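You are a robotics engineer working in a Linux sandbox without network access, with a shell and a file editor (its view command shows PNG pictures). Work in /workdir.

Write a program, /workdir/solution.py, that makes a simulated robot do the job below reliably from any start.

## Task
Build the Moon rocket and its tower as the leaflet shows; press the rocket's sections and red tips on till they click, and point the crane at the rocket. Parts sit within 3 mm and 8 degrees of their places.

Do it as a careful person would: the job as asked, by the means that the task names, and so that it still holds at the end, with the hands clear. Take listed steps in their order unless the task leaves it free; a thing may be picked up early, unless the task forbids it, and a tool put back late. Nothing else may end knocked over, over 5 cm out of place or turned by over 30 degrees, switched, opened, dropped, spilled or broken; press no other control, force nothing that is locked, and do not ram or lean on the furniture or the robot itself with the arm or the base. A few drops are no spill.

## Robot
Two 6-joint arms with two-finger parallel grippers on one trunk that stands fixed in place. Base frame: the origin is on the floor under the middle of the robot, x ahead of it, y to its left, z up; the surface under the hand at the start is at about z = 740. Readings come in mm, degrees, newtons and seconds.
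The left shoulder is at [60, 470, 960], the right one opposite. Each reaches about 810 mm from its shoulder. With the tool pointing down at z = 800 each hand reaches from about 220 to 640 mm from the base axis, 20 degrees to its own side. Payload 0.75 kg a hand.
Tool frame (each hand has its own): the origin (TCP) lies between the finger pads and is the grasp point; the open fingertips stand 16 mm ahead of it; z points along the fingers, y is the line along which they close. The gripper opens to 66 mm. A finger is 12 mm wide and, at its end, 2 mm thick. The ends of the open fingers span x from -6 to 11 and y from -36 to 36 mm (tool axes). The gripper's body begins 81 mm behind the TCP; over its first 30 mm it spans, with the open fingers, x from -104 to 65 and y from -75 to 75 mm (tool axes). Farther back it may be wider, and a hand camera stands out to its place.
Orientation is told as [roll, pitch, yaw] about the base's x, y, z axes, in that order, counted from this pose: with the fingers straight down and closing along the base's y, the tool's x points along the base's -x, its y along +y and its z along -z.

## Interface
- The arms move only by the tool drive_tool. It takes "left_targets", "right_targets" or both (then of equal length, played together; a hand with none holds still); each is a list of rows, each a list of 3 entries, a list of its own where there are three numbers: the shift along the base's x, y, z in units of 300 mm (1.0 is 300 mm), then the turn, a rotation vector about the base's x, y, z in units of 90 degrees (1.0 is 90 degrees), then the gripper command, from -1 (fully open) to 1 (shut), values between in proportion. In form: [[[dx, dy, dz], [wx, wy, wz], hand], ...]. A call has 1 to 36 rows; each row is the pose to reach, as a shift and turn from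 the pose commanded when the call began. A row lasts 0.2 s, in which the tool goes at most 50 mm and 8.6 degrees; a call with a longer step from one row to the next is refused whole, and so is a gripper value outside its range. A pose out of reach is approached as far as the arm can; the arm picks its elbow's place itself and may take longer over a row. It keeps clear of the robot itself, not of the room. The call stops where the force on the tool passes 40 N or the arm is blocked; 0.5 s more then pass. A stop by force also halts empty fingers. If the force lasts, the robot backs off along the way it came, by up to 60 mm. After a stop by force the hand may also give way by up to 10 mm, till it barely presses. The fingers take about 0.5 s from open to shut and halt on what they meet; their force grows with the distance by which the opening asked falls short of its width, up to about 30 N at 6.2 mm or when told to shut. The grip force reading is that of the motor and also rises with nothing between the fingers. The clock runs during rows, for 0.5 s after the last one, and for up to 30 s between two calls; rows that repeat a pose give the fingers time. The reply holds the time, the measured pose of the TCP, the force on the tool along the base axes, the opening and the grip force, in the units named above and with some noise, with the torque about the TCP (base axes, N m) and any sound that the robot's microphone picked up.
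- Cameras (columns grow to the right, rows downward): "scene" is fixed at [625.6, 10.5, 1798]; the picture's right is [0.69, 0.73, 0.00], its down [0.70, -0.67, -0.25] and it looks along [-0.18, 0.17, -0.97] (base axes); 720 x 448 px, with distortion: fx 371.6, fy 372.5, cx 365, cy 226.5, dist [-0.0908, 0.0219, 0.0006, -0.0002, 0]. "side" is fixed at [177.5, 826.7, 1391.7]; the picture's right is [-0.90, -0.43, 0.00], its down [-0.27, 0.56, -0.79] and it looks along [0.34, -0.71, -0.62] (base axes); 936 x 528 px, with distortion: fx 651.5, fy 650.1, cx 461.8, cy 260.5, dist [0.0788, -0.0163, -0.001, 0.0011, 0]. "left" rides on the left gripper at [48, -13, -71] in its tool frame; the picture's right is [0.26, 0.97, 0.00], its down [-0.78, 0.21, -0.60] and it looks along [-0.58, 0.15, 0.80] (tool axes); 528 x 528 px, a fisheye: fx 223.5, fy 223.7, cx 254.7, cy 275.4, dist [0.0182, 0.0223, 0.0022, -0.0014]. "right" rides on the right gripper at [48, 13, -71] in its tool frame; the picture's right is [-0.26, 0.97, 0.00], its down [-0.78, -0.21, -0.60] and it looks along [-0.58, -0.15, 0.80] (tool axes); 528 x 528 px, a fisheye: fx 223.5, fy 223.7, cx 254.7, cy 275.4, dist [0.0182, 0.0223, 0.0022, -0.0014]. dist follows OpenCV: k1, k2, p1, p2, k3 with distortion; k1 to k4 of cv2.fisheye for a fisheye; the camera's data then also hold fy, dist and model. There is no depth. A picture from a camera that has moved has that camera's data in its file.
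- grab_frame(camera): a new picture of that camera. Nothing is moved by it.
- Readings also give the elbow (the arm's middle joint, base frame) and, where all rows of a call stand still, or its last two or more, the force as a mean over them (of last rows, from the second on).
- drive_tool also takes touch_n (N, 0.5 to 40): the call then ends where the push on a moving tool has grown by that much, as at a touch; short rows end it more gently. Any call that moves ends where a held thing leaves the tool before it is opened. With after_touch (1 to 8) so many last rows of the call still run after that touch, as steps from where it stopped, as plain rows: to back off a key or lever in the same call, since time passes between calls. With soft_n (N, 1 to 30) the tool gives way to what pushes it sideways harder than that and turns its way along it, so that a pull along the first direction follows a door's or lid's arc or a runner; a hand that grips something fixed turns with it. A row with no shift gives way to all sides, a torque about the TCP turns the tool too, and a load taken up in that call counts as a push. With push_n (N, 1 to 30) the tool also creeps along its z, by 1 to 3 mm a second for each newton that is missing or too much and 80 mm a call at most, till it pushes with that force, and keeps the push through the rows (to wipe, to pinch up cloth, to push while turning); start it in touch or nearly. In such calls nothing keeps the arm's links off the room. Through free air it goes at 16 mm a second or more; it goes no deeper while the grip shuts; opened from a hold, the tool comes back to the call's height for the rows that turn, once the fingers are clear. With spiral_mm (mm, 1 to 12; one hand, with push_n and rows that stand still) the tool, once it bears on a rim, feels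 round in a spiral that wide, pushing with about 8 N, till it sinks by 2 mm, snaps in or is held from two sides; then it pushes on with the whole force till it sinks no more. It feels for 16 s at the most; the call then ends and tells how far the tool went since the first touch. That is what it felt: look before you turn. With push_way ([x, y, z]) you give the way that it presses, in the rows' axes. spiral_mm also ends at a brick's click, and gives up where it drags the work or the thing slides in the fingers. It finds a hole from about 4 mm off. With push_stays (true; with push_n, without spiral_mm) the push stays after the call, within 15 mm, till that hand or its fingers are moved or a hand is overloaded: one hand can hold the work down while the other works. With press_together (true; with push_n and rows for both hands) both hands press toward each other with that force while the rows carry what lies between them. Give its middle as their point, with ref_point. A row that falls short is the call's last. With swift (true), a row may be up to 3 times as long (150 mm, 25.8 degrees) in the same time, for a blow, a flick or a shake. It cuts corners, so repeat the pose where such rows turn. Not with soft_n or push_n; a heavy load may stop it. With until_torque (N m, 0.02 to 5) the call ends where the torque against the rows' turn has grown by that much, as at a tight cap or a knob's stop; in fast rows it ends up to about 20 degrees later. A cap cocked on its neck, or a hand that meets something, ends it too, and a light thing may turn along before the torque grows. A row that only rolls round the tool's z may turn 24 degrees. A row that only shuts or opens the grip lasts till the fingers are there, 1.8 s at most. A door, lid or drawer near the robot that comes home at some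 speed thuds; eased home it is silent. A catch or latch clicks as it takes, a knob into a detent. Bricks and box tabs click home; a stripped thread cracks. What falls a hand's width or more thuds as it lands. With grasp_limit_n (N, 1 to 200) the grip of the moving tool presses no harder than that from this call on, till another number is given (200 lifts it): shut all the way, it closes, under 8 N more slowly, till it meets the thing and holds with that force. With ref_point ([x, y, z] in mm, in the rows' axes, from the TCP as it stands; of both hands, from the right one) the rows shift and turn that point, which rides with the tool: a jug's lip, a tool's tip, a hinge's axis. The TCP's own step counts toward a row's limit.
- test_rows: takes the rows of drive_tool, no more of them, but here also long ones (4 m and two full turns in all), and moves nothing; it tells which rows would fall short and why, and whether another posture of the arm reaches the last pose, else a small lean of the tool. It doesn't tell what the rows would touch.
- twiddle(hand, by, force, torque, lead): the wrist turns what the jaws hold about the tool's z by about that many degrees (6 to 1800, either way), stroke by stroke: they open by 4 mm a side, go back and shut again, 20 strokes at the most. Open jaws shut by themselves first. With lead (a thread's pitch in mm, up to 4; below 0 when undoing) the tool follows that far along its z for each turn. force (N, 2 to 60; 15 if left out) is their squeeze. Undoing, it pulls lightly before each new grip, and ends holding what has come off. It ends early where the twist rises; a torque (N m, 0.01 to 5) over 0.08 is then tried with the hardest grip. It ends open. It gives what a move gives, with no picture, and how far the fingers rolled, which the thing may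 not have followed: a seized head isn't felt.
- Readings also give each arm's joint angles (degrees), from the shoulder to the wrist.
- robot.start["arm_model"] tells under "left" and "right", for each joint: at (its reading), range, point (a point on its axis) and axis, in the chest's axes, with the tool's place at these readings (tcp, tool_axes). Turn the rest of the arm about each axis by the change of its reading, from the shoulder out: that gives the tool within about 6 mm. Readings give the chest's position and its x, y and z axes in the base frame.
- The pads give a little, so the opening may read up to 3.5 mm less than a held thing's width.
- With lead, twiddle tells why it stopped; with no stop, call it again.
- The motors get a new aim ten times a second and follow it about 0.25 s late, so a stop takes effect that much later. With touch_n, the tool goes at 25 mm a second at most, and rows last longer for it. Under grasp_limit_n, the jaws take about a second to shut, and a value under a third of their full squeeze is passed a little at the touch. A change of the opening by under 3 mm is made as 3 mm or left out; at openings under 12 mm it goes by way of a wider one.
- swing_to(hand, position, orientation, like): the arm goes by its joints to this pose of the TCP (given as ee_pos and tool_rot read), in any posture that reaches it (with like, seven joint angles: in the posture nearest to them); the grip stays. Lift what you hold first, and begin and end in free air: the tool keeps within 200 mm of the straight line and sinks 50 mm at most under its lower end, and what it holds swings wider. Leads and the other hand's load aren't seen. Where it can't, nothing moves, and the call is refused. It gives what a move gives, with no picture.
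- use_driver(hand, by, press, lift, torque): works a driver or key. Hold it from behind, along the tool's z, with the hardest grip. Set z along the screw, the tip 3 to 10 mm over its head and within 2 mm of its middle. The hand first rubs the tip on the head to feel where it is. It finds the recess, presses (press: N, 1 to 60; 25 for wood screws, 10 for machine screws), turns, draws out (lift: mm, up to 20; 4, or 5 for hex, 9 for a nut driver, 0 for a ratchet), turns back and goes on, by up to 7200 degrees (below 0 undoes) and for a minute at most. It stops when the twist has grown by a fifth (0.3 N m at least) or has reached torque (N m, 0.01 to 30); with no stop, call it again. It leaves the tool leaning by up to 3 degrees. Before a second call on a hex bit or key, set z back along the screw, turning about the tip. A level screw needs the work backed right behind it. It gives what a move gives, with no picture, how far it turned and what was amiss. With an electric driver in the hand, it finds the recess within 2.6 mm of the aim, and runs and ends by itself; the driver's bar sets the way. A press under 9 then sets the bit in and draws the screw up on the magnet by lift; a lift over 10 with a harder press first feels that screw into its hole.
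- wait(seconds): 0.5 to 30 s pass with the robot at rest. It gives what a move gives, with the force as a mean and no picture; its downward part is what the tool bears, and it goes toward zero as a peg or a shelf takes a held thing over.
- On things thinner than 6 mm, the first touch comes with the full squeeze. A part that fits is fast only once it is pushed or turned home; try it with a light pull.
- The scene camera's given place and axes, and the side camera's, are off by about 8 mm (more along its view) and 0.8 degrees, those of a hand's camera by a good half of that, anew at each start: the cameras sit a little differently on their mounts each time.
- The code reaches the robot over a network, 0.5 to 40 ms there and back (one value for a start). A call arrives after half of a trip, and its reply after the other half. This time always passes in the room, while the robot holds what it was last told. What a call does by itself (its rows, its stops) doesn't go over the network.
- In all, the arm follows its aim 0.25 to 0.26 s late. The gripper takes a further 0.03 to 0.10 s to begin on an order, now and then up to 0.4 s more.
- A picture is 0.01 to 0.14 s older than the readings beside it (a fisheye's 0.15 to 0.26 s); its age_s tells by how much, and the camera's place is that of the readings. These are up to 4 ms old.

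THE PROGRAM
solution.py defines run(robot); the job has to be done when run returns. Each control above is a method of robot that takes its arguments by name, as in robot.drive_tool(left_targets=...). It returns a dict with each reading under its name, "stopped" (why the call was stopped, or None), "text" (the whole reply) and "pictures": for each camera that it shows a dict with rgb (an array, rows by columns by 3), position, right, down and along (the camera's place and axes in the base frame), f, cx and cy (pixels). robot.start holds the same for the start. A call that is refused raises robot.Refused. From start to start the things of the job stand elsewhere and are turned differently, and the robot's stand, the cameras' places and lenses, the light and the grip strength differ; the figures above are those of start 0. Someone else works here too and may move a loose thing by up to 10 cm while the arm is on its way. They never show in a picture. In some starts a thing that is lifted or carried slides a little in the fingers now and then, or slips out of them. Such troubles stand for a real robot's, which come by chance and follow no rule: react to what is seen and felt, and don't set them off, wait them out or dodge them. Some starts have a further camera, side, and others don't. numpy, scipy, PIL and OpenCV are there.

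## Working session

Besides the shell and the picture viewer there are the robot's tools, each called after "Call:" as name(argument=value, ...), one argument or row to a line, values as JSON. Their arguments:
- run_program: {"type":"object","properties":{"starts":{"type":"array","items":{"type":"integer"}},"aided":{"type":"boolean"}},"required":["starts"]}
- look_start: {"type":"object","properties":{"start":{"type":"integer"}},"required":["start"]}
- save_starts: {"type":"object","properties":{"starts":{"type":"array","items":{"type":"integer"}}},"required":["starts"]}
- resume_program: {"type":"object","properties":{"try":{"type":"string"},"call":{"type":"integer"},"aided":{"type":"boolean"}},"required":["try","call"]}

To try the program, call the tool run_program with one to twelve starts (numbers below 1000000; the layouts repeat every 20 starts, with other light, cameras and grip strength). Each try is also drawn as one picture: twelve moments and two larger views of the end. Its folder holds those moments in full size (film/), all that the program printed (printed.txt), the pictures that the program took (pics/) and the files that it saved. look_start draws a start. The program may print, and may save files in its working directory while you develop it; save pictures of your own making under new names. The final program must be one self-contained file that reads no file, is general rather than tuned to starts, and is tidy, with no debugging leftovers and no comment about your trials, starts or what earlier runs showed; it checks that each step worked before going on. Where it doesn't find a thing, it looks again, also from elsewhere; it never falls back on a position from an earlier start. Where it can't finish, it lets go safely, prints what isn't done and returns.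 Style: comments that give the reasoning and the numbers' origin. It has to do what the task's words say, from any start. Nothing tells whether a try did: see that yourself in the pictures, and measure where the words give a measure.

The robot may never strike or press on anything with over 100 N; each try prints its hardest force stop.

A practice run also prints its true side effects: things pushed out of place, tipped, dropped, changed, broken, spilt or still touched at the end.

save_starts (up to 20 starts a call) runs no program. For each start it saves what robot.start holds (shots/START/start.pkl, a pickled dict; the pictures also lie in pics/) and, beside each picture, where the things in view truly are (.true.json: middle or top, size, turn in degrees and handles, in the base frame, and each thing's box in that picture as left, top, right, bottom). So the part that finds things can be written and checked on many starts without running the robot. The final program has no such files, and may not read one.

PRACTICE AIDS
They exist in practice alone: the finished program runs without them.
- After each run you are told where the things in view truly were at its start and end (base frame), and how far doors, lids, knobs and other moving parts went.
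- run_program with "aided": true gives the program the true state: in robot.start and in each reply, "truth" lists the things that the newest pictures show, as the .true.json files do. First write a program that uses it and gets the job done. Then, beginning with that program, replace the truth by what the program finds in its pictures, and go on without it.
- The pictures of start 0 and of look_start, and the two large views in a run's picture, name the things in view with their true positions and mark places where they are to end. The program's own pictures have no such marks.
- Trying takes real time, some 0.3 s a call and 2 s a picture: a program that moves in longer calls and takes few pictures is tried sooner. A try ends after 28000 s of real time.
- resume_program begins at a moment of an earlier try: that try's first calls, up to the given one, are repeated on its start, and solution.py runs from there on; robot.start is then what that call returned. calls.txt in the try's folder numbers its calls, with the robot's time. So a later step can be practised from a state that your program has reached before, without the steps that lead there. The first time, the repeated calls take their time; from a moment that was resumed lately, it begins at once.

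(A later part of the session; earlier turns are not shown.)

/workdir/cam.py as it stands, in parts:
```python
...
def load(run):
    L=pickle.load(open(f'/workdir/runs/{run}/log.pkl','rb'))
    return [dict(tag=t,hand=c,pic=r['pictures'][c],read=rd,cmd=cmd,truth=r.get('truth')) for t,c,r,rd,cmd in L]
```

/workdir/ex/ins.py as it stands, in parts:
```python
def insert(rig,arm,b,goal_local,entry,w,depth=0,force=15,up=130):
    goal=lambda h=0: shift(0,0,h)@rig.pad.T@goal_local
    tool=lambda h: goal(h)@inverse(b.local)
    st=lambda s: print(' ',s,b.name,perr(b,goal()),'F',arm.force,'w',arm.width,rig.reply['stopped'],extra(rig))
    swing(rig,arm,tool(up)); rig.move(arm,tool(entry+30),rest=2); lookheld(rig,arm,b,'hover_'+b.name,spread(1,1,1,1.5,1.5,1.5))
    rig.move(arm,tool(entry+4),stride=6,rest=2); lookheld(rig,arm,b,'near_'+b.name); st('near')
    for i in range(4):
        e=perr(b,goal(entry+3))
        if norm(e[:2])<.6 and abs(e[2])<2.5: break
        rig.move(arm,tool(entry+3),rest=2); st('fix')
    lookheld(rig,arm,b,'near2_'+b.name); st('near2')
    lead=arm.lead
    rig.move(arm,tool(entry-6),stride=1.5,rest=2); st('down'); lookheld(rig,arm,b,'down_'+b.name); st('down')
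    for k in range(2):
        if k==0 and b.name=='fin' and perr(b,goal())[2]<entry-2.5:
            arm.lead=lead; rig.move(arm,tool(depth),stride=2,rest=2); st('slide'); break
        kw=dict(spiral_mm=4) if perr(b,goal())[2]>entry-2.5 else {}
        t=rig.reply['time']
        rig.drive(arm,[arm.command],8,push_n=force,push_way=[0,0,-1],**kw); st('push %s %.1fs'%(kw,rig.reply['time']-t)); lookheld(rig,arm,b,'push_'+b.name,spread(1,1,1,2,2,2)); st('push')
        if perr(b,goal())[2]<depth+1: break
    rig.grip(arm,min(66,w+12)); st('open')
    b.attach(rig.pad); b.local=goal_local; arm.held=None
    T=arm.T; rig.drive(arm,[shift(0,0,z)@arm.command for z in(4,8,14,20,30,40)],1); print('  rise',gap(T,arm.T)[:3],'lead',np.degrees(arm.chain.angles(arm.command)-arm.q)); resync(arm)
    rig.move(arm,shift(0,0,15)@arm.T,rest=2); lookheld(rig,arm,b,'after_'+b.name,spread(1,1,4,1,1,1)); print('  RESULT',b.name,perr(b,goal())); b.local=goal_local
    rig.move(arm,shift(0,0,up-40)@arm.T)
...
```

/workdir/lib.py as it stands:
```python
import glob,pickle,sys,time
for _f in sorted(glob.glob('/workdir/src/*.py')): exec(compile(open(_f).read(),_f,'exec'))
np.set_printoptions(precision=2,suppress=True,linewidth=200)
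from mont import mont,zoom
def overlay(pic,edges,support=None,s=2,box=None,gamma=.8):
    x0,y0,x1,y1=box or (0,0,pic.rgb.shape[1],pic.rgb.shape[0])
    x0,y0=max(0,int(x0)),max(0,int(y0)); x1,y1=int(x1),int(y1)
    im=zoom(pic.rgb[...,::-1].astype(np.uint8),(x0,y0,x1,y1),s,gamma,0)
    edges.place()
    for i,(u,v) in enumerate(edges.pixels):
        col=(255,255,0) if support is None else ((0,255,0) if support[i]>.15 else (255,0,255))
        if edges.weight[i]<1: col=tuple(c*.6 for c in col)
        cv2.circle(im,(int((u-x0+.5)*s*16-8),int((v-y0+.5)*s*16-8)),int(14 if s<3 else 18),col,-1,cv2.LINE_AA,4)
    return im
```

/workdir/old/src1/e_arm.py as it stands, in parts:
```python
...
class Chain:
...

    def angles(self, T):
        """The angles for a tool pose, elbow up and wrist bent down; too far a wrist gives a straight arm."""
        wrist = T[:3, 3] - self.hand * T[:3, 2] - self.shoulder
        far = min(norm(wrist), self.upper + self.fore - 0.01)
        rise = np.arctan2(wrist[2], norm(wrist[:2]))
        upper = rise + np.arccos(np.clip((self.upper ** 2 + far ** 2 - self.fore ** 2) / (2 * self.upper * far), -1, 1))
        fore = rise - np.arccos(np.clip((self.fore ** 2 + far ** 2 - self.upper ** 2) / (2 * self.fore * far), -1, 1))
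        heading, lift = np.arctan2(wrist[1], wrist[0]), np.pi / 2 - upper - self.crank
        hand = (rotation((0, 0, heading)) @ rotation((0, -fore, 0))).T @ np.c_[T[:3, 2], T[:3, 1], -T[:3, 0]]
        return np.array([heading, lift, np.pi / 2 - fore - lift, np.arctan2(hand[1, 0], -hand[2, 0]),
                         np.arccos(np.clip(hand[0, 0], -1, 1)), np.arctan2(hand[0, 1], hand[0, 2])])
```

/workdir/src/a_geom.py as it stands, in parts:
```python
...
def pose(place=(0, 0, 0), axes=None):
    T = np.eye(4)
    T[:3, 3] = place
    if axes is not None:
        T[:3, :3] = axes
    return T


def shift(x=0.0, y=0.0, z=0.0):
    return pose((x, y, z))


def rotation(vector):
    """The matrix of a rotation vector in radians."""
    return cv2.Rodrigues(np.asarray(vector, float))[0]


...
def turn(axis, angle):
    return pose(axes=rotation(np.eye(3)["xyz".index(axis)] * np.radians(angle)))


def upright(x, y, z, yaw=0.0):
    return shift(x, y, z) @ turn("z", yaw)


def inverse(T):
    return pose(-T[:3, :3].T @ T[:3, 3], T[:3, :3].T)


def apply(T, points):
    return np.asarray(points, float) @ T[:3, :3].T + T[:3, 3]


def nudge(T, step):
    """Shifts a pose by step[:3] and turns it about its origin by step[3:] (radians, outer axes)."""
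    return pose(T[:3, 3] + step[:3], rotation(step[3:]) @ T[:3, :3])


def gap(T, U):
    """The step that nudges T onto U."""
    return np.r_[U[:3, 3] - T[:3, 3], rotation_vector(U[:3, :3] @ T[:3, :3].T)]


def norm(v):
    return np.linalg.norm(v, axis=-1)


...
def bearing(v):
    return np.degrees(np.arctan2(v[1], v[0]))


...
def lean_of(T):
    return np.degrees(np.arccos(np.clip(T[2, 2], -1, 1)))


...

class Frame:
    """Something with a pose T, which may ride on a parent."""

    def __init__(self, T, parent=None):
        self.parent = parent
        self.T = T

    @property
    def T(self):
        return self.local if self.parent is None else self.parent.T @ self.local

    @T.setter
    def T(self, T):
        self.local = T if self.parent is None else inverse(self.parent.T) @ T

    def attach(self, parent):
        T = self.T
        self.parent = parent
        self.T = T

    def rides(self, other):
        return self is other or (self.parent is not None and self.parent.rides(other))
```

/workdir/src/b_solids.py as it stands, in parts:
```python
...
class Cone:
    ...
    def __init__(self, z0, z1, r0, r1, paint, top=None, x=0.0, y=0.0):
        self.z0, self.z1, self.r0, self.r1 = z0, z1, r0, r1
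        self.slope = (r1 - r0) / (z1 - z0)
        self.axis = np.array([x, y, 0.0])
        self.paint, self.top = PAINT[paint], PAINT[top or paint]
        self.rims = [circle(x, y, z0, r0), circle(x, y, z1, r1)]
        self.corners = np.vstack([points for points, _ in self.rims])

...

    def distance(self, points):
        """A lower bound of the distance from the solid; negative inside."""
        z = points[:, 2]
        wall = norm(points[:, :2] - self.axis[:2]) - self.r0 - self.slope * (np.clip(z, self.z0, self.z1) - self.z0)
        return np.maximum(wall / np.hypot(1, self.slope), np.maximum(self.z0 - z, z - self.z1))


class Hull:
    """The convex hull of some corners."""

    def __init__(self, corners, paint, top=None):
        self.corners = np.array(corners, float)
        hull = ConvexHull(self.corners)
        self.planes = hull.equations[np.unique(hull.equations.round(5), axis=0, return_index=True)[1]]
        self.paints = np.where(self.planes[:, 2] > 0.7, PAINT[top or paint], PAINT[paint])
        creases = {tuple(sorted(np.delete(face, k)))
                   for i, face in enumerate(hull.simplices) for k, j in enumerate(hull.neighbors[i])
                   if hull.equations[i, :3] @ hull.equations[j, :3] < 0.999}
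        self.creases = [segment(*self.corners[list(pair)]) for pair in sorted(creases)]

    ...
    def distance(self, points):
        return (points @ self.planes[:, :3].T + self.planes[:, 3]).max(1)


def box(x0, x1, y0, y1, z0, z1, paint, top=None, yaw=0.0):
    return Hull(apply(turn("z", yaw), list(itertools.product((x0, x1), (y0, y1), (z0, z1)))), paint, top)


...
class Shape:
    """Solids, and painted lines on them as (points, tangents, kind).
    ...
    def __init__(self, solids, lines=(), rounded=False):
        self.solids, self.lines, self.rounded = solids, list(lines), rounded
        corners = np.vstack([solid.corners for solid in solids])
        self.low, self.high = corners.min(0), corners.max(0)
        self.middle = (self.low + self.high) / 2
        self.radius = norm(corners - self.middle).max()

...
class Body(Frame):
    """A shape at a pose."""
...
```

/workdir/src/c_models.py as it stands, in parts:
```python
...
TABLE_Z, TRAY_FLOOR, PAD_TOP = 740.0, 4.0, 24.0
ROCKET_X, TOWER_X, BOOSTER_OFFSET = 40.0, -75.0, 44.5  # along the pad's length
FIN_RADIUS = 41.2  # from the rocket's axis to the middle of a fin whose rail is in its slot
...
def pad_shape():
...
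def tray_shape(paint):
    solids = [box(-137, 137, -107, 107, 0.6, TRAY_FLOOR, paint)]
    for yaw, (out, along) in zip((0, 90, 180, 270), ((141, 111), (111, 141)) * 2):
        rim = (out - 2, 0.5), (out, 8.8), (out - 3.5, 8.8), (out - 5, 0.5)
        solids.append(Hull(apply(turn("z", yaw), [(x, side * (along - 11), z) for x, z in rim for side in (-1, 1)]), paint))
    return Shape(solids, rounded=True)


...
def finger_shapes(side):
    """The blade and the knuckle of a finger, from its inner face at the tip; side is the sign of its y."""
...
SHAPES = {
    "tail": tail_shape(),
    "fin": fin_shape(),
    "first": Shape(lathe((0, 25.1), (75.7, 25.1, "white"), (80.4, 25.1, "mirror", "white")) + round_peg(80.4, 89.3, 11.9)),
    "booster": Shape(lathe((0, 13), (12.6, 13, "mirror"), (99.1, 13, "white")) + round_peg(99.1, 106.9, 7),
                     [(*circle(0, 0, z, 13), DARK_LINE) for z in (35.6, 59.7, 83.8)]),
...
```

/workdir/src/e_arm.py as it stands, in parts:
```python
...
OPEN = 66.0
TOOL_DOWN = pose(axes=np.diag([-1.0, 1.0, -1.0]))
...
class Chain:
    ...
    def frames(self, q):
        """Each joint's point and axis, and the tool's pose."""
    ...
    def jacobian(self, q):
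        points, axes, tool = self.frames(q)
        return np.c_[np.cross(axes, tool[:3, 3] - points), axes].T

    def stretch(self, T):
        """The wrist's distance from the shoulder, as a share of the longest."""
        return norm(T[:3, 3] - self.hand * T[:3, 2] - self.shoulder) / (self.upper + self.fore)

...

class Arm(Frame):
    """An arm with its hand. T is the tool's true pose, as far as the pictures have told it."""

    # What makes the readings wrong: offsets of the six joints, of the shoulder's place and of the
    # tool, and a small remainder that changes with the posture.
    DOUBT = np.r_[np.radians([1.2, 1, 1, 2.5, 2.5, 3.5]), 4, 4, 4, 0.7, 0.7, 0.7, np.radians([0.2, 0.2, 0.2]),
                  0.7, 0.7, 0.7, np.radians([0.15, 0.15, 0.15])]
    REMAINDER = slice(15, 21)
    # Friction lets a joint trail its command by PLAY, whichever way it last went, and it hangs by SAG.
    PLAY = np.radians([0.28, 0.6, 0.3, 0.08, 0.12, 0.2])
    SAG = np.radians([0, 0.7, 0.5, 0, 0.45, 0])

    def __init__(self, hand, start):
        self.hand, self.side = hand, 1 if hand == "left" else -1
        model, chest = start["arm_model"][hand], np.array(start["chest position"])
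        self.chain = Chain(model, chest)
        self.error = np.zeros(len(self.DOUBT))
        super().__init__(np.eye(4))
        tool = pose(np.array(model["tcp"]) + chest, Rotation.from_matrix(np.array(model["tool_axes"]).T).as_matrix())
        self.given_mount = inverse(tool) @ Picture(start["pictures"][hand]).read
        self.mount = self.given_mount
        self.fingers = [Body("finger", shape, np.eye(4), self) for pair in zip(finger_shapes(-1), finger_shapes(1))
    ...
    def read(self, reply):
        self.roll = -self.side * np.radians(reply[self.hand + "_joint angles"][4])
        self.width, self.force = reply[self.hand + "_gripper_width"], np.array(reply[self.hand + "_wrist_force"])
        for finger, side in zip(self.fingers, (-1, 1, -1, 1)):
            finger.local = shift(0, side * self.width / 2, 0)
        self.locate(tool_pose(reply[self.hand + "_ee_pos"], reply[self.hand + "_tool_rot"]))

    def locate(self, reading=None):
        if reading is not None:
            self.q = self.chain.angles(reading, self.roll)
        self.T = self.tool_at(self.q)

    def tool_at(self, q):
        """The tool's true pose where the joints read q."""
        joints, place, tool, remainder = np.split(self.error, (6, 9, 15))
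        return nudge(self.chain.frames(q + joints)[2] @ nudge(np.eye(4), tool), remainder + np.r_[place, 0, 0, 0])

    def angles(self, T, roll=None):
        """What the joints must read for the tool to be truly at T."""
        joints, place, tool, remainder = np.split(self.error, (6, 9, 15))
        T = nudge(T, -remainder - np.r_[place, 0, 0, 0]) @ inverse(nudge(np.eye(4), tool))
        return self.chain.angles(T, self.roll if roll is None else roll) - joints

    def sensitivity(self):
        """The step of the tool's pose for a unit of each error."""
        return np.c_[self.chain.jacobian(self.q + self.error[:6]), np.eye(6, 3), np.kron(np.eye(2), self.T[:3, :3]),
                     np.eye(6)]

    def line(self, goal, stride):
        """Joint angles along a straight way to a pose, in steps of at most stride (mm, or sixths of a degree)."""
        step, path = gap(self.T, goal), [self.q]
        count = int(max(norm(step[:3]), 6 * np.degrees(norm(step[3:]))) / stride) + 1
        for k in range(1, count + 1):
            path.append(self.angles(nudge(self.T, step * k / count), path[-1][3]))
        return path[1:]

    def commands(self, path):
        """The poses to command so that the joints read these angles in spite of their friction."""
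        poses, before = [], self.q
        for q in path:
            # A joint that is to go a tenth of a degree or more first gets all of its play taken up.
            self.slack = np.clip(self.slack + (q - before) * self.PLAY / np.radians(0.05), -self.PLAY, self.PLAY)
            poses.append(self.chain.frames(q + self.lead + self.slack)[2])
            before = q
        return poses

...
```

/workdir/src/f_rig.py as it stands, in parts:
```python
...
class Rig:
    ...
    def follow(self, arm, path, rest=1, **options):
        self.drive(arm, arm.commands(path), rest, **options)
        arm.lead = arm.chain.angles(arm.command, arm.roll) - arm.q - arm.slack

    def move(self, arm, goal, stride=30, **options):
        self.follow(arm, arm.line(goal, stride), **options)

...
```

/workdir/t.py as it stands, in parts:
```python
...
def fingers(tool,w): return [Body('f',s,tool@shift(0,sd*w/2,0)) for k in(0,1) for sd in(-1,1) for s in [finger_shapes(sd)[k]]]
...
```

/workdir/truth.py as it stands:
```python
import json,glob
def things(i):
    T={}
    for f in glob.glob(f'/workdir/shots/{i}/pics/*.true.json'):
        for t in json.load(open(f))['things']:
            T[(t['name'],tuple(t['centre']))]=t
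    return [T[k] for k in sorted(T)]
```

```bash
cd /workdir; cp -r src old/src_ctx2; python - <<'E'
import re
s=open('src/e_arm.py').read()
a=s.index('    def stretch(self, T):'); b=s.index('class Arm(Frame):')
s=s[:a]+'''    def wrist(self, T):
        return T[..., :3, 3] - self.hand * T[..., :3, 2] - self.shoulder

    def stretch(self, T):
        """The wrist's distance from the shoulder, as a share of the longest."""
        return norm(self.wrist(T)) / (self.upper + self.fore)

    def angles(self, T):
        """The angles for one or many tool poses. Too far a wrist gives an all but straight arm.

        The elbow is up and the wrist's pitch positive, so no way between two postures crosses a singular one."""
        wrist = self.wrist(T)
        far = np.minimum(norm(wrist), 0.998 * (self.upper + self.fore))
        heading, rise = np.arctan2(wrist[..., 1], wrist[..., 0]), np.arctan2(wrist[..., 2], norm(wrist[..., :2]))
        upper = rise + np.arccos(np.clip((self.upper ** 2 + far ** 2 - self.fore ** 2) / (2 * self.upper * far), -1, 1))
        fore = rise - np.arccos(np.clip((self.fore ** 2 + far ** 2 - self.upper ** 2) / (2 * self.fore * far), -1, 1))
        along = np.stack([np.cos(heading) * np.cos(fore), np.sin(heading) * np.cos(fore), np.sin(fore)], -1)
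        left = np.stack([-np.sin(heading), np.cos(heading), 0 * heading], -1)
        hand = np.stack([along, left, np.cross(along, left)], -2) @ T[..., :3, :3]
        lift = np.pi / 2 - upper - self.crank
        return np.stack([heading, lift, np.pi / 2 - fore - lift, np.arctan2(hand[..., 1, 2], -hand[..., 2, 2]),
                         np.arccos(np.clip(hand[..., 0, 2], -1, 1)), np.arctan2(hand[..., 0, 1], -hand[..., 0, 0])], -1)


'''+s[b:]
s=s.replace('''        self.roll = -self.side * np.radians(reply[self.hand + "_joint angles"][4])\n''','')
s=s.replace('self.chain.angles(reading, self.roll)','self.chain.angles(reading)')
a=s.index('    def angles(self, T, roll=None):'); b=s.index('    def sensitivity')
s=s[:a]+'''    def angles(self, T):
        """What the joints must read for the tool to be truly at T (one pose or many)."""
        joints, place, tool, remainder = np.split(self.error, (6, 9, 15))
        T = T.copy()
        T[..., :3, 3] -= place + remainder[:3]
        T[..., :3, :3] = rotation(-remainder[3:]) @ T[..., :3, :3]
        return self.chain.angles(T @ inverse(nudge(np.eye(4), tool))) - joints

'''+s[b:]
a=s.index('    def line(self'); b=s.index('    def commands')
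s=s[:a]+'''    def line(self, start, goal, stride):
        """Joint angles along a straight way between poses, in steps of at most stride (mm, or sixths of a degree)."""
        step = gap(start, goal)
        count = int(max(norm(step[:3]), 6 * np.degrees(norm(step[3:]))) / stride) + 1
        return list(self.angles(np.array([nudge(start, step * k / count) for k in range(1, count + 1)])))

    def sweep(self, start, goal):
        """Joint angles that turn evenly from one posture to another, in steps well within a row's limit."""
        step = goal - start
        rates = np.array([self.chain.jacobian(start + share * step) @ step for share in (0, 0.25, 0.5, 0.75, 1)])
        count = int(max(norm(rates[:, :3]).max() / 28, np.degrees(max(norm(rates[:, 3:]).max(), abs(step).max())) / 5.5)) + 1
        return [start + step * k / count for k in range(1, count + 1)]

'''+s[b:]
s=s.replace('''    SAG = np.radians([0, 0.7, 0.5, 0, 0.45, 0])
''','''    SAG = np.radians([0, 0.7, 0.5, 0, 0.45, 0])
    # N mm for each radian that a joint is kept from its command, from the force readings in a press.
    STIFFNESS = 1000 * np.array([85, 265, 227, 54, 70, 20])
''')
open('src/e_arm.py','w').write(s)
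s=open('src/f_rig.py').read()
s=s.replace('arm.chain.angles(arm.command, arm.roll)','arm.chain.angles(arm.command)').replace('arm.line(goal, stride)','arm.line(arm.T, goal, stride)')
open('src/f_rig.py','w').write(s)
s=open('src/a_geom.py').read().replace('\n\n\n\n\nclass Frame','\n\n\nclass Frame')
open('src/a_geom.py','w').write(s)
s=open('src/b_solids.py').read()
s=s.replace('''    def distance(self, points):
        return np.min([solid.distance(points) for solid in self.solids], axis=0)
''','''    def distance(self, points):
        return np.min([solid.distance(points) for solid in self.solids], axis=0)

    def skin(self, spacing):
        """Points that cover the surface, about spacing apart."""
        found = []
        for solid in self.solids:
            ranges = zip(solid.corners.min(0), solid.corners.max(0))
            grid = np.array(list(itertools.product(*(np.linspace(a, b, 2 + int((b - a) / spacing)) for a, b in ranges))))
            depth = solid.distance(grid)
            found.append(grid[(depth < 0.01) & (depth > -0.7 * spacing)])
            found += [points[::int(spacing / 1.5)] for points, _ in solid.creases]
        found = np.vstack(found)
        return found[np.unique(np.round(found * 1.5 / spacing), axis=0, return_index=True)[1]]
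''')
s=s.replace('self.rims','self.creases')
open('src/b_solids.py','w').write(s)
E
cat > src/g_plan.py <<'E'
# ------------------------------------------------------------------ planning

GRIP_POINT = shift(2, 0, 6)  # the middle of the pads' ends, in the tool's frame
FINGER_GAP = 8.0  # between each open finger and the part: thrice the usual error of an approach
ROUND = 15  # a round part is tried at headings this far apart


class Kind:
    """How the parts of one shape are handled.

    period is the turn that leaves the shape the same, width its size between the fingers,
    grips the points (x, z) for the middle of the pads, headings the ways that the hand may face."""

    def __init__(self, name, period, width, grips, headings=(0,)):
        self.name, self.shape, self.period, self.width = name, SHAPES[name], period, width
        self.opening = min(OPEN, width + 2 * FINGER_GAP)
        self.skin = self.shape.skin(6)
        self.spins = np.array([turn("z", angle) for angle in range(0, 360, period)])
        tilts = [sign * tilt for tilt in (12, 24, 34, 43, 50, 60, 75, 90, 105) for sign in (1, -1)] + [0]
        options = list(itertools.product(enumerate(grips), headings, tilts))
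        self.holds = np.array([upright(x, 0, z, heading) @ turn("y", -tilt) @ TOOL_DOWN @ inverse(GRIP_POINT)
                               for (_, (x, z)), heading, tilt in options])
        # An upright hand sees the pad best and presses straightest; the first grip is the surest.
        self.costs = np.array([0.4 * (tilt / 45) ** 2 + 0.2 * rank for (rank, _), _, tilt in options])


KINDS = {kind.name: kind for kind in (
    Kind("tail", 90, 60.2, [(0, 23)], range(0, 90, ROUND)),
    Kind("fin", 360, 3.8, [(4, 25), (10, 22), (16, 18)], (0, 180)),
    Kind("first", ROUND, 50.2, [(0, 60), (0, 70)]),
    Kind("booster", ROUND, 26, [(0, 80), (0, 91)]),
    Kind("tip", ROUND, 26, [(0, 13)]),
    Kind("ring", ROUND, 50.2, [(0, 14)]),
    Kind("second", ROUND, 50.2, [(0, 34)]),
    Kind("third", ROUND, 35, [(0, 21)]),
    Kind("capsule", ROUND, 25, [(0, 15)]),
    Kind("escape", ROUND, 14.8, [(0, 14)]),
    Kind("tower", 90, 26.4, [(0, 80), (0, 92)]),
    Kind("crane", 360, 26, [(0, 19), (-6, 20)], (0, 180)),
)}


class Outline:
    """An arm's hand and forearm as points, to measure how much room they have.

    Room is the distance from the nearest thing as a share of what is comfortable:
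    5 mm for the fingers and what they carry, 15 mm for the rest, whose size is less well known."""

    LEAST = 0.4

    def __init__(self, arm):
        self.arm = arm
        y = -13 * arm.side
        self.body = Shape([box(*span, "hand") for span in (
            (-35, 25, -80, 80, -103, -72), (-30, 30, -20, 20, -135, -103),  # the fingers' rail, the motor
            (25, 63, y - 12, y + 12, -95, -75),  # the camera
            (-122, -77, -22, 22, -142, -92), (-77, -30, -22, 22, -142, -100),  # an unused camera, its bracket
            (-45, 25, -40, 40, -220, -135))]).skin(9)  # the wrist
        blade, knuckle = finger_shapes(1)
        self.finger = np.vstack([blade.skin(4), knuckle.skin(8)])
        self.forearm = Shape([box(0, arm.chain.fore, -30, 30, -30, 30, "hand")]).skin(20)

    def room(self, q, opening, bodies, load=np.zeros((0, 3))):
        """The room at the joint angles q; load are points that ride with the tool."""
        joints, axes, _ = self.arm.chain.frames(q + self.arm.error[:6])
        finger = self.finger + (0, opening / 2, 0)
        points = np.vstack([apply(self.arm.tool_at(q), np.vstack([finger, finger * (1, -1, 1), load, self.body])),
                            apply(pose(joints[2], np.c_[axes[3], axes[1], np.cross(axes[3], axes[1])]), self.forearm)])
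        comfort = np.where(np.arange(len(points)) < 2 * len(finger) + len(load), 5.0, 15.0)
        room = ((points[:, 2] - TABLE_Z) / comfort).min()
        for body in bodies:
            local = apply(inverse(body.T), points)
            near = np.all((local > body.shape.low - 45) & (local < body.shape.high + 45), axis=1)
            if near.any():
                room = min(room, (body.shape.distance(local[near]) / comfort[near]).min())
        return room


def strain(arm, tools):
    """How awkward tool poses are for an arm: 0 for an easy one, inf for one that it can't take."""
    q, stretch = arm.angles(tools), arm.chain.stretch(tools)
    spare = np.degrees(np.minimum(q - arm.chain.limits[:, 0], arm.chain.limits[:, 1] - q))
    roll, pitch, spin = np.moveaxis(np.degrees(q[..., 3:]), -1, 0)
    # A straight elbow or wrist is singular: small shifts of the tool then need large turns.
    cost = (np.maximum(stretch - 0.9, 0) / 0.065) ** 3 + (np.maximum(32 - pitch, 0) / 12) ** 2 \
        + 0.5 * (roll / 90) ** 2 + 0.3 * (spin / 150) ** 2
    possible = (stretch < 0.992) & (stretch > 0.4) & (pitch > 14) & np.all(spare > (5, 2, 2, 12, 5, 12), axis=-1)
    return np.where(possible, cost, np.inf)


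class Station:
    """A pose that a part may be put at or taken from, coming straight down by rise (mm)."""

    def __init__(self, T, rise, step=None):
        self.T, self.rise, self.step = T, rise, step


class Leg:
    """One carry: an arm takes a part, turned by spin, in this hold and puts it at a station, turned by end_spin."""

    def __init__(self, arm, hold, spin, station, end_spin):
        self.arm, self.hold, self.spin, self.station, self.end_spin = arm, hold, spin, station, end_spin


class Planner:
    """Finds the cheapest series of carries that brings a part to one of its goals.

    A part that no one hand can both take and fit is set down on the way and taken anew.
    Postures are priced all at once; the slow test for room is made only for those on the cheapest series."""

    LEG_COST = 4.0  # a further carry is about as risky as the most awkward posture

    def __init__(self, outlines, part, goals, rests, bodies):
        self.outlines, self.kind = outlines, KINDS[part.name]
        self.bodies = [body for body in bodies if body is not part]
        self.stations = [Station(part.T, 0)] + goals + rests
        self.goals = np.arange(len(goals)) + 1
        kind, places = self.kind, np.array([station.T for station in self.stations])
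        self.tools = places[:, None, None] @ kind.spins @ kind.holds[:, None]  # station, hold, spin
        # The hand has to get high enough for the fingertips to clear the part, or for the part to clear its peg.
        tops = np.array([apply(T, kind.skin)[:, 2].max() for T in places])
        self.rises = np.maximum(tops[:, None, None] + 22 - self.tools[..., 2, 3],
                                np.array([station.rise for station in self.stations])[:, None, None])
        raised = self.tools.copy()
        raised[..., 2, 3] += self.rises
        self.costs = np.stack([np.maximum(strain(outline.arm, self.tools), strain(outline.arm, raised))
                               for outline in outlines], 1) + kind.costs[:, None] / 2  # station, arm, hold, spin
        for k, outline in enumerate(outlines):
            corners = outline.body[ConvexHull(outline.body).vertices]
            self.costs[:, k][(self.tools[..., 2, :3] @ corners.T).min(-1) + self.tools[..., 2, 3] < TABLE_Z + 6] = np.inf
        self.tested = np.zeros(self.costs.shape, bool)
        self.least = self.costs.min(-1)

    def test(self, index):
        station, arm, hold, spin = index
        outline, tool = self.outlines[arm], self.tools[station, hold, spin]
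        bodies = self.bodies + [Body(self.kind.name, self.kind.shape, self.stations[station].T)]
        room = 1.0
        for height in np.linspace(0, self.rises[station, hold, spin], 3):
            # The widest opening is all that the widest part allows; its bevel guides the fingers.
            room = min(room, outline.room(outline.arm.angles(shift(0, 0, height) @ tool), self.kind.opening, bodies))
            if room < outline.LEAST:
                break
        self.costs[index] += 8 * (1 - room) ** 2 if room >= outline.LEAST else np.inf
        self.tested[index] = True
        self.least[index[:3]] = self.costs[index[:3]].min()

    def cheapest(self):
        """The cost and the takes and puts (station, arm, hold, spin) of the cheapest series of up to three carries."""
        least = self.least.reshape(len(self.stations), -1)
        reached, trail, best = np.r_[0, np.full(len(least) - 1, np.inf)], [], (np.inf, [])
        for _ in range(3):
            taken = reached[:, None] + least
            put = taken.min(0) + least + self.LEG_COST
            trail.insert(0, (taken.argmin(0), put.argmin(1)))
            reached = put.min(1)
            station = self.goals[reached[self.goals].argmin()]
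            if reached[station] < best[0]:
                best = reached[station], []
                for came_from, carried_by in trail:
                    way = np.unravel_index(carried_by[station], self.least.shape[1:])
                    ends = came_from[carried_by[station]], station
                    best[1][:0] = [(end, *way, self.costs[(end, *way)].argmin()) for end in ends]
                    station = ends[0]
            reached[self.goals] = np.inf
        return best

    def plan(self):
        """The cost of the cheapest series with room enough, and its first carry (None if there is no series)."""
        for _ in range(3000):
            cost, series = self.cheapest()
            untested = [index for index in series if not self.tested[index]]
            if not series:
                break
            if not untested:
                self.series = series
                (_, arm, hold, spin), (station, _, _, end_spin) = series[:2]
                return cost, Leg(self.outlines[arm].arm, self.kind.holds[hold], self.kind.spins[spin],
                                 self.stations[station], self.kind.spins[end_spin])
            for index in untested:
                self.test(index)
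        return np.inf, None


def resting_places(landmarks, things, kind):
    """Free, flat spots between and on the landmarks, where a part can be set down upright."""
    outline = ConvexHull(np.vstack([apply(body.T, body.shape.solids[0].corners)[:, :2] for body in landmarks]))
    grid = np.array(list(itertools.product(*(np.arange(a, b, 12) for a, b in zip(outline.min_bound, outline.max_bound)))))
    foot = norm(kind.skin[kind.skin[:, 2] < 1, :2]).max()
    grid = grid[(grid @ outline.equations[:, :2].T + outline.equations[:, 2]).max(1) < -foot]
    spots = np.c_[grid, np.full(len(grid), TABLE_Z)]
    flat = np.ones(len(spots), bool)
    for body in landmarks:
        floor = body.shape.solids[0].corners.max(0)
        beyond = (abs(apply(inverse(body.T), spots)[:, :2]) - floor[:2]).max(1)
        spots[beyond < 0, 2] += floor[2]
        flat &= abs(beyond) > foot + 10
    for body in things:
        solids = [solid for solid in body.shape.solids if solid.corners[:, 2].max() > PAD_TOP + 1] \
            if body in landmarks else body.shape.solids
        for solid, height in itertools.product(solids, (3, 10)):
            flat &= solid.distance(apply(inverse(body.T), spots + (0, 0, height))) > kind.shape.radius_xy + 14
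    chosen = []
    for spot in spots[flat]:
        if all(norm(spot - other) > 30 for other in chosen):
            chosen.append(spot)
    return [Station(upright(*spot, yaw), 15) for spot in chosen for yaw in range(0, kind.period, 30)]
E
sed -i 's/        self.radius = norm(corners - self.middle).max()/        self.radius, self.radius_xy = norm(corners - self.middle).max(), norm(corners[:, :2]).max()/' src/b_solids.py
cat > src/i_steps.py <<'E'
# ------------------------------------------------------------------ the leaflet

class Step:
    """One part's place: its pose on the part of an earlier step (base; None is the pad).

    entry is the height above that place at which the part first meets its peg or slot."""

    def __init__(self, title, name, base, local, entry, clicks=False):
        self.title, self.name, self.base, self.local, self.entry, self.clicks = title, name, base, local, entry, clicks
        self.part = None


def leaflet_steps():
    """The leaflet's steps in its order; the steps within one inner list may come in any order."""
    tail = Step("tail section", "tail", None, upright(ROCKET_X, 0, PAD_TOP, 45), 9.9)
    fins = [Step("fin", "fin", tail, turn("z", yaw) @ shift(FIN_RADIUS), 34.2) for yaw in (0, 90, 180, 270)]
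    first = Step("first stage", "first", tail, shift(z=34.2), 8.9, True)
    boosters = [Step("booster", "booster", None, shift(ROCKET_X + side * BOOSTER_OFFSET, 0, PAD_TOP), 11.9) for side in (-1, 1)]
    tips = [Step("red tip", "tip", booster, shift(z=99.1), 7.8, True) for booster in boosters]
    ring = Step("black ring", "ring", first, shift(z=80.4), 8.9, True)
    second = Step("second stage", "second", ring, shift(z=16.2), 9.0, True)
    third = Step("third stage", "third", second, shift(z=56.6), 8.8, True)
    capsule = Step("capsule", "capsule", third, shift(z=39.6), 7.8, True)
    escape = Step("escape tower", "escape", capsule, shift(z=27.3), 6.6, True)
    lower = Step("lower tower section", "tower", None, shift(TOWER_X, 0, PAD_TOP), 11.9)
    upper = Step("upper tower section", "tower", lower, shift(z=100.2), 11.8)
    crane = Step("crane", "crane", upper, shift(z=100.2), 11.8)  # its jib is along the pad's x, toward the rocket
    return [[tail], fins, [first], boosters, tips, [ring], [second], [third], [capsule], [escape], [lower], [upper], [crane]]
E
cat > tplan.py <<'E'
from lib import *
from truth import things
KEY={'tail section':'tail','red tail fin':'fin','first stage':'first','strap-on booster':'booster','black interstage ring':'ring','second stage':'second','third stage':'third','silver capsule':'capsule','tower section':'tower','yellow crane':'crane'}
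def world(i,rng):
    TT=things(i); g=lambda n:[t for t in TT if n in t['name']]
    tr=g('pad')[0]; pad=Body('pad',pad_shape(),upright(*tr['centre'][:2],740,tr['yaw']))
    a=g('first')[0]; b=g('second')[0]
    trays=[Body('green',tray_shape('green'),upright(*a['centre'][:2],740,a['yaw']+90)@shift(-92,-62)),Body('blue',tray_shape('blue'),upright(*b['centre'][:2],740,b['yaw']+90)@shift(-92,-62))]
    parts=[]
    rel={'tail':[(0,66,-90)],'fin':[(x,y,-90) for x in(-108,-67) for y in(48,-48)],'first':[(92,62,0)],'booster':[(95,-13,0),(95,-73,0)],'tip':[(3,-13,0),(3,-73,0)],
         'ring':[(-92,62,0)],'second':[(92,62,0)],'third':[(0,70,0)],'capsule':[(-92,-12,0)],'escape':[(-92,-76,0)],'tower':[(95,-15,0),(95,-75,0)]}
    for k,l in rel.items():
        for x,y,yaw in l: parts.append(Body(k,SHAPES[k],trays[k not in('tail','fin','first','booster','tip')].T@upright(x,y,4,yaw)))
    c=g('crane'); parts.append(Body('crane',SHAPES['crane'],upright(*c[0]['centre'][:2],744,c[0]['yaw'])))
    t=[p for p in parts if p.name=='tip'][rng.integers(2)]; t.T=t.T@upright(0,0,13,rng.uniform(0,360))@turn('y',95)@shift(0,0,-13)
    return pad,trays,parts
if __name__=='__main__':
  for i in map(int,sys.argv[1:]):
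    s=pickle.load(open(f'shots/{i}/start.pkl','rb')); arms=[Arm(h,s) for h in('left','right')]; O=[Outline(a) for a in arms]
    pad,trays,parts=world(i,np.random.default_rng(i)); loose=list(parts); out=[]; t0=time.time()
    for group in leaflet_steps():
        for _ in group:
            todo=[st for st in group if st.part is None]; k=KINDS[todo[0].name]
            c=[p for p in loose if p.name==k.name]; c=[p for p in c if lean_of(p.T)>30] or c
            goals=[Station((st.base.part if st.base else pad).T@st.local,st.entry+12,st) for st in todo]
            R=[]
            for p in c[:2]:
                rests=resting_places([pad]+trays,[x for x in [pad]+parts if x is not p],k)
                P=Planner(O,p,goals,rests,[pad]+trays+parts); R.append((*P.plan(),p,P))
            cost,leg,p,P=min(R,key=lambda r:r[0])
            if leg is None: out.append(k.name+':FAIL'); st=todo[0]
            else:
                st=P.stations[P.series[-1][0]].step
                out.append('%s:%.1f'%(k.name[:4],cost-4)+''.join('%s%+d'%('LR'[a],round(bearing([-k.holds[h][2,2],(k.holds[h][:3,2]@np.cross(k.holds[h][:3,1],(0,0,1)))]))) for _,a,h,_ in P.series[::2])+('' if P.tested.sum()<300 else '#%d'%P.tested.sum()))
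            st.part=p; p.T=(st.base.part if st.base else pad).T@st.local; loose.remove(p)
    print(i,'%.0fs'%(time.time()-t0),' '.join(out),flush=True)
E
export OMP_NUM_THREADS=1; (python tplan.py 0 1 2 3 4 5 6 7 8 9 > v/p0.txt 2>&1 &) ; python tplan.py 10 11 12 13 14 15 16 17 18 19 > v/p1.txt 2>&1; sleep 20; cat v/p0.txt v/p1.txt
```

```text
0 13s tail:4.7L-43 fin:0.2L+0 fin:1.1L+24 fin:FAIL fin:FAIL firs:0.2L+24 boos:0.1L+12 boos:1.5L+24 tip:3.0L-43 tip:2.5L-34 ring:1.4L-34 seco:5.4R-43L+24 thir:1.5L+43 caps:3.1L+50 esca:6.1R+0L-34#853 towe:3.0R-60 towe:3.2R+75 cran:4.3R+12L+24
1 10s tail:4.0L-43#359 fin:0.1L+0 fin:0.2L-12 fin:0.2L+0 fin:0.4L+12 firs:0.0L+12 boos:0.0L+0 boos:0.1L+12 tip:2.9L+60 tip:2.2L-34 ring:1.1R-34 seco:0.3R+24 thir:0.5R+24 caps:0.6R-34 esca:1.2R-34 towe:0.9R-43 towe:1.2R-50 cran:8.2R-12L+34
2 9s tail:4.1L-43#370 fin:0.1L+0 fin:0.2L+0 fin:0.2L-12 fin:0.3L-12 firs:0.0L+0 boos:0.0L+0 boos:0.0L+12 tip:4.2L+60 tip:2.2L+0 ring:1.1R-34 seco:0.5R+34 thir:0.7R+43 caps:1.0R+50 esca:1.7R+50 towe:1.1R+34 towe:0.5R+34 cran:6.9R+0L+24
3 9s tail:4.3L-43#314 fin:0.3L+12 fin:1.3R+43 fin:3.0L-24 fin:4.1L+0R+0 firs:0.3L+24 boos:0.0L+12 boos:1.6L+24 tip:3.2L-43 tip:2.4L-34 ring:1.0R-12 seco:0.2R+12 thir:0.4R+24 caps:0.5R-34 esca:1.1R-34 towe:0.2R+0 towe:0.0R+0 cran:0.1R+0
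4 8s tail:4.0L+60#302 fin:0.2L+0 fin:0.3L-12 fin:0.9L+24 fin:1.1L+24 firs:0.1L+24 boos:0.1L+24 boos:0.4L+24 tip:4.0L-43 tip:3.0L-24 ring:2.0R-34 seco:1.1R-43 thir:0.8R+43 caps:0.9R+50 esca:1.7R+50 towe:0.9R+34 towe:0.5R+34 crane:FAIL
5 16s tail:4.4L+60 fin:0.5L+24 fin:1.9R+50 fin:4.2L+0R+12 fin:4.3L+0R+12 firs:0.5L+34 boos:0.5L+24 boos:4.0L+12R+0 tip:4.1L+75 tip:6.1L+43#745 ring:0.3R+0 seco:0.1R+0 thir:0.1R+12 caps:0.4R-12 esca:1.0R-34 towe:4.7R+12L-34 towe:2.8R+24 cran:2.5R+24
6 9s tail:4.3L+60#354 fin:0.2L+0 fin:0.2L+0 fin:0.4L+12 fin:0.5L+0 firs:0.0L+12 boos:0.0L+0 boos:0.4L+24 tip:3.6L-43 tip:2.2L-34 ring:1.9R+50 seco:1.0R+50 thir:1.0R+50 caps:1.4R+50 esca:2.8R+50 towe:0.6R+34 towe:0.7R+34 cran:1.7R+43
7 27s tail:4.2L+60 fin:0.4L-24 fin:4.1L+0R+0 fin:4.1L+0R+0 fin:4.7L+0R+24 firs:0.6L+34 boos:1.1L+34 boos:4.0L+12R+0 tip:4.3L+75 tip:7.9L+0R+0#1977 ring:1.1R-12 seco:0.3R+24 thir:0.3R+24 caps:0.5R-34 esca:1.1R-34 towe:4.8R+12L-34 towe:4.3R+12L+34 crane:FAIL
8 16s tail:4.0L-43#332 fin:0.2L+0 fin:0.2L-12 fin:0.7L+12 fin:0.8L+12 firs:0.0L+12 boos:0.1L+12 boos:0.6L+24 tip:3.9L+90 tip:2.3L-34 ring:2.0L-34 seco:6.0R-43L+24 thir:4.1R+60 caps:4.6R+60 esca:6.1R+0L-34#638 towe:4.9R+24L+43 towe:5.0R+34L+34 crane:FAIL
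9 14s tail:4.0L-43#369 fin:0.2L-12 fin:0.2L+0 fin:0.3L+12 fin:0.4L+12 firs:0.0L+12 boos:0.1L+0 boos:0.1L+12 tip:3.1L+60 tip:1.8L+0 ring:1.1R-34 seco:0.3R+24 thir:0.3R+24 caps:0.6R-34 esca:1.1R-34 towe:5.2R+34L-34 towe:4.5R+0L+34 cran:8.3R-34L+24
10 20s tail:4.0L+60#398 fin:0.1L+0 fin:0.1L+0 fin:0.2L+0 fin:0.2L-12 firs:0.0L+0 boos:0.0L+0 boos:0.1L+0 tip:3.0L+60 tip:1.3L+0 ring:1.2L-34 seco:3.3R+50 thir:1.0L+43 caps:2.6L+50 esca:5.7R+0L-12#1635 towe:0.5R+34 towe:0.8R+43 cran:0.9R+43
11 8s tail:4.0L-43#335 fin:0.2L-12 fin:0.2L+0 fin:0.6L+12 fin:0.8L+12 firs:0.0L+12 boos:0.0L+0 boos:0.4L+24 tip:4.6L+90 tip:2.3L-34 ring:2.1R+50 seco:0.7R+43 thir:0.9R+50 caps:1.0R+50 esca:2.0R+50 towe:0.7R-34 towe:0.7R+43 cran:4.1R+0L+0
12 10s tail:3.9L-43#379 fin:0.1L-12 fin:0.2L+0 fin:0.2L-12 fin:2.0L+24 firs:0.0L+0 boos:0.0L+0 boos:0.1L+0 tip:2.9L+60 tip:1.3L+0 ring:1.2L-34 seco:0.6R+34 thir:0.3L+34 caps:1.0R+50 esca:1.7R+50 towe:4.4R+0L+0 towe:4.2R+0L+24 cran:4.7R-12L+24
13 8s tail:4.0L-43 fin:0.3L-12 fin:0.3L+12 fin:1.6L+24 fin:2.0L+24 firs:0.2L+24 boos:0.0L+12 boos:0.8L+24 tip:3.6L+60 tip:3.6L-24 ring:1.4R-34 seco:0.6R+34 thir:0.7R+43 caps:1.0R+50 esca:1.6R+50 towe:0.9R+43 towe:1.1R+50 cran:4.3R+0L+24
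14 18s tail:3.8L-43#386 fin:0.1L-12 fin:0.1L-12 fin:0.2L-12 fin:0.9L-12 firs:0.0L+0 boos:0.0L+0 boos:0.1L+0 tip:3.8L+60 tip:1.3L+0 ring:1.1L-34 seco:2.9R+50 thir:0.3L+34 caps:1.1L+43 esca:5.0R+0L+0#1152 towe:0.3R+24 towe:0.5R+34 cran:0.6R-34
15 15s tail:4.2L-43 fin:0.3L-12 fin:0.8L+34 fin:3.3L+34 fin:4.1L+0R+12 firs:0.2L+24 boos:0.6L+34 boos:4.4L+0R+24 tip:4.0L+75 tip:5.9L-34#438 ring:1.1R-34 seco:0.2R+24 thir:0.3R+24 caps:0.6R-34 esca:1.1R-34 towe:0.2R+24 towe:0.0R+0 cran:0.3R+0
16 12s tail:4.0L-43#355 fin:0.2L+0 fin:0.2L+0 fin:0.4L+12 fin:0.5L+12 firs:0.0L+12 boos:0.0L+0 boos:0.3L+24 tip:FAIL tip:2.3L-34 ring:1.2R-34 seco:0.4R+34 thir:0.5R+34 caps:0.7R-34 esca:1.5R-34 towe:1.7R-60 towe:2.5R+75 cran:5.6R-12L+43
17 34s tail:4.3L+60 fin:0.4L-24 fin:4.1L+0R+12 fin:2.1R+43 fin:4.4L-12R+12 firs:0.5L+34 boos:0.1L+24 boos:4.3L+0R+12 tip:3.1L+60 tip:8.9L+0R-34#3367 ring:0.9R+0 seco:0.2R+12 thir:0.4R+24 caps:0.5R-34 esca:1.1R-34 towe:0.1R+0 towe:0.0R+12 cran:1.8R-34
18 12s tail:4.0L-43#374 fin:0.1L+0 fin:0.2L+0 fin:0.2L-12 fin:0.3L+12 firs:0.0L+0 boos:0.1L+0 boos:0.1L+12 tip:2.8L-43 tip:1.5L+0 ring:1.1R-34 seco:0.3R+24 thir:0.5R+34 caps:0.6R-34 esca:1.3R-34 towe:5.0R+0L+43 towe:4.2R+75 cran:7.7R-12L+24
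19 9s tail:3.9L-43#346 fin:0.2L-12 fin:0.3L+0 fin:0.2L+0 fin:4.3L-24L+12 firs:0.0L+12 boos:0.0L+0 boos:0.1L+12 tip:3.0L+60 tip:2.3L-34 ring:1.2L-34 seco:1.0R-43 thir:0.3L+34 caps:1.0R+50 esca:1.7R+50 towe:4.3R+0L+24 towe:4.1R+0L+0 cran:4.1R+0L+0
```

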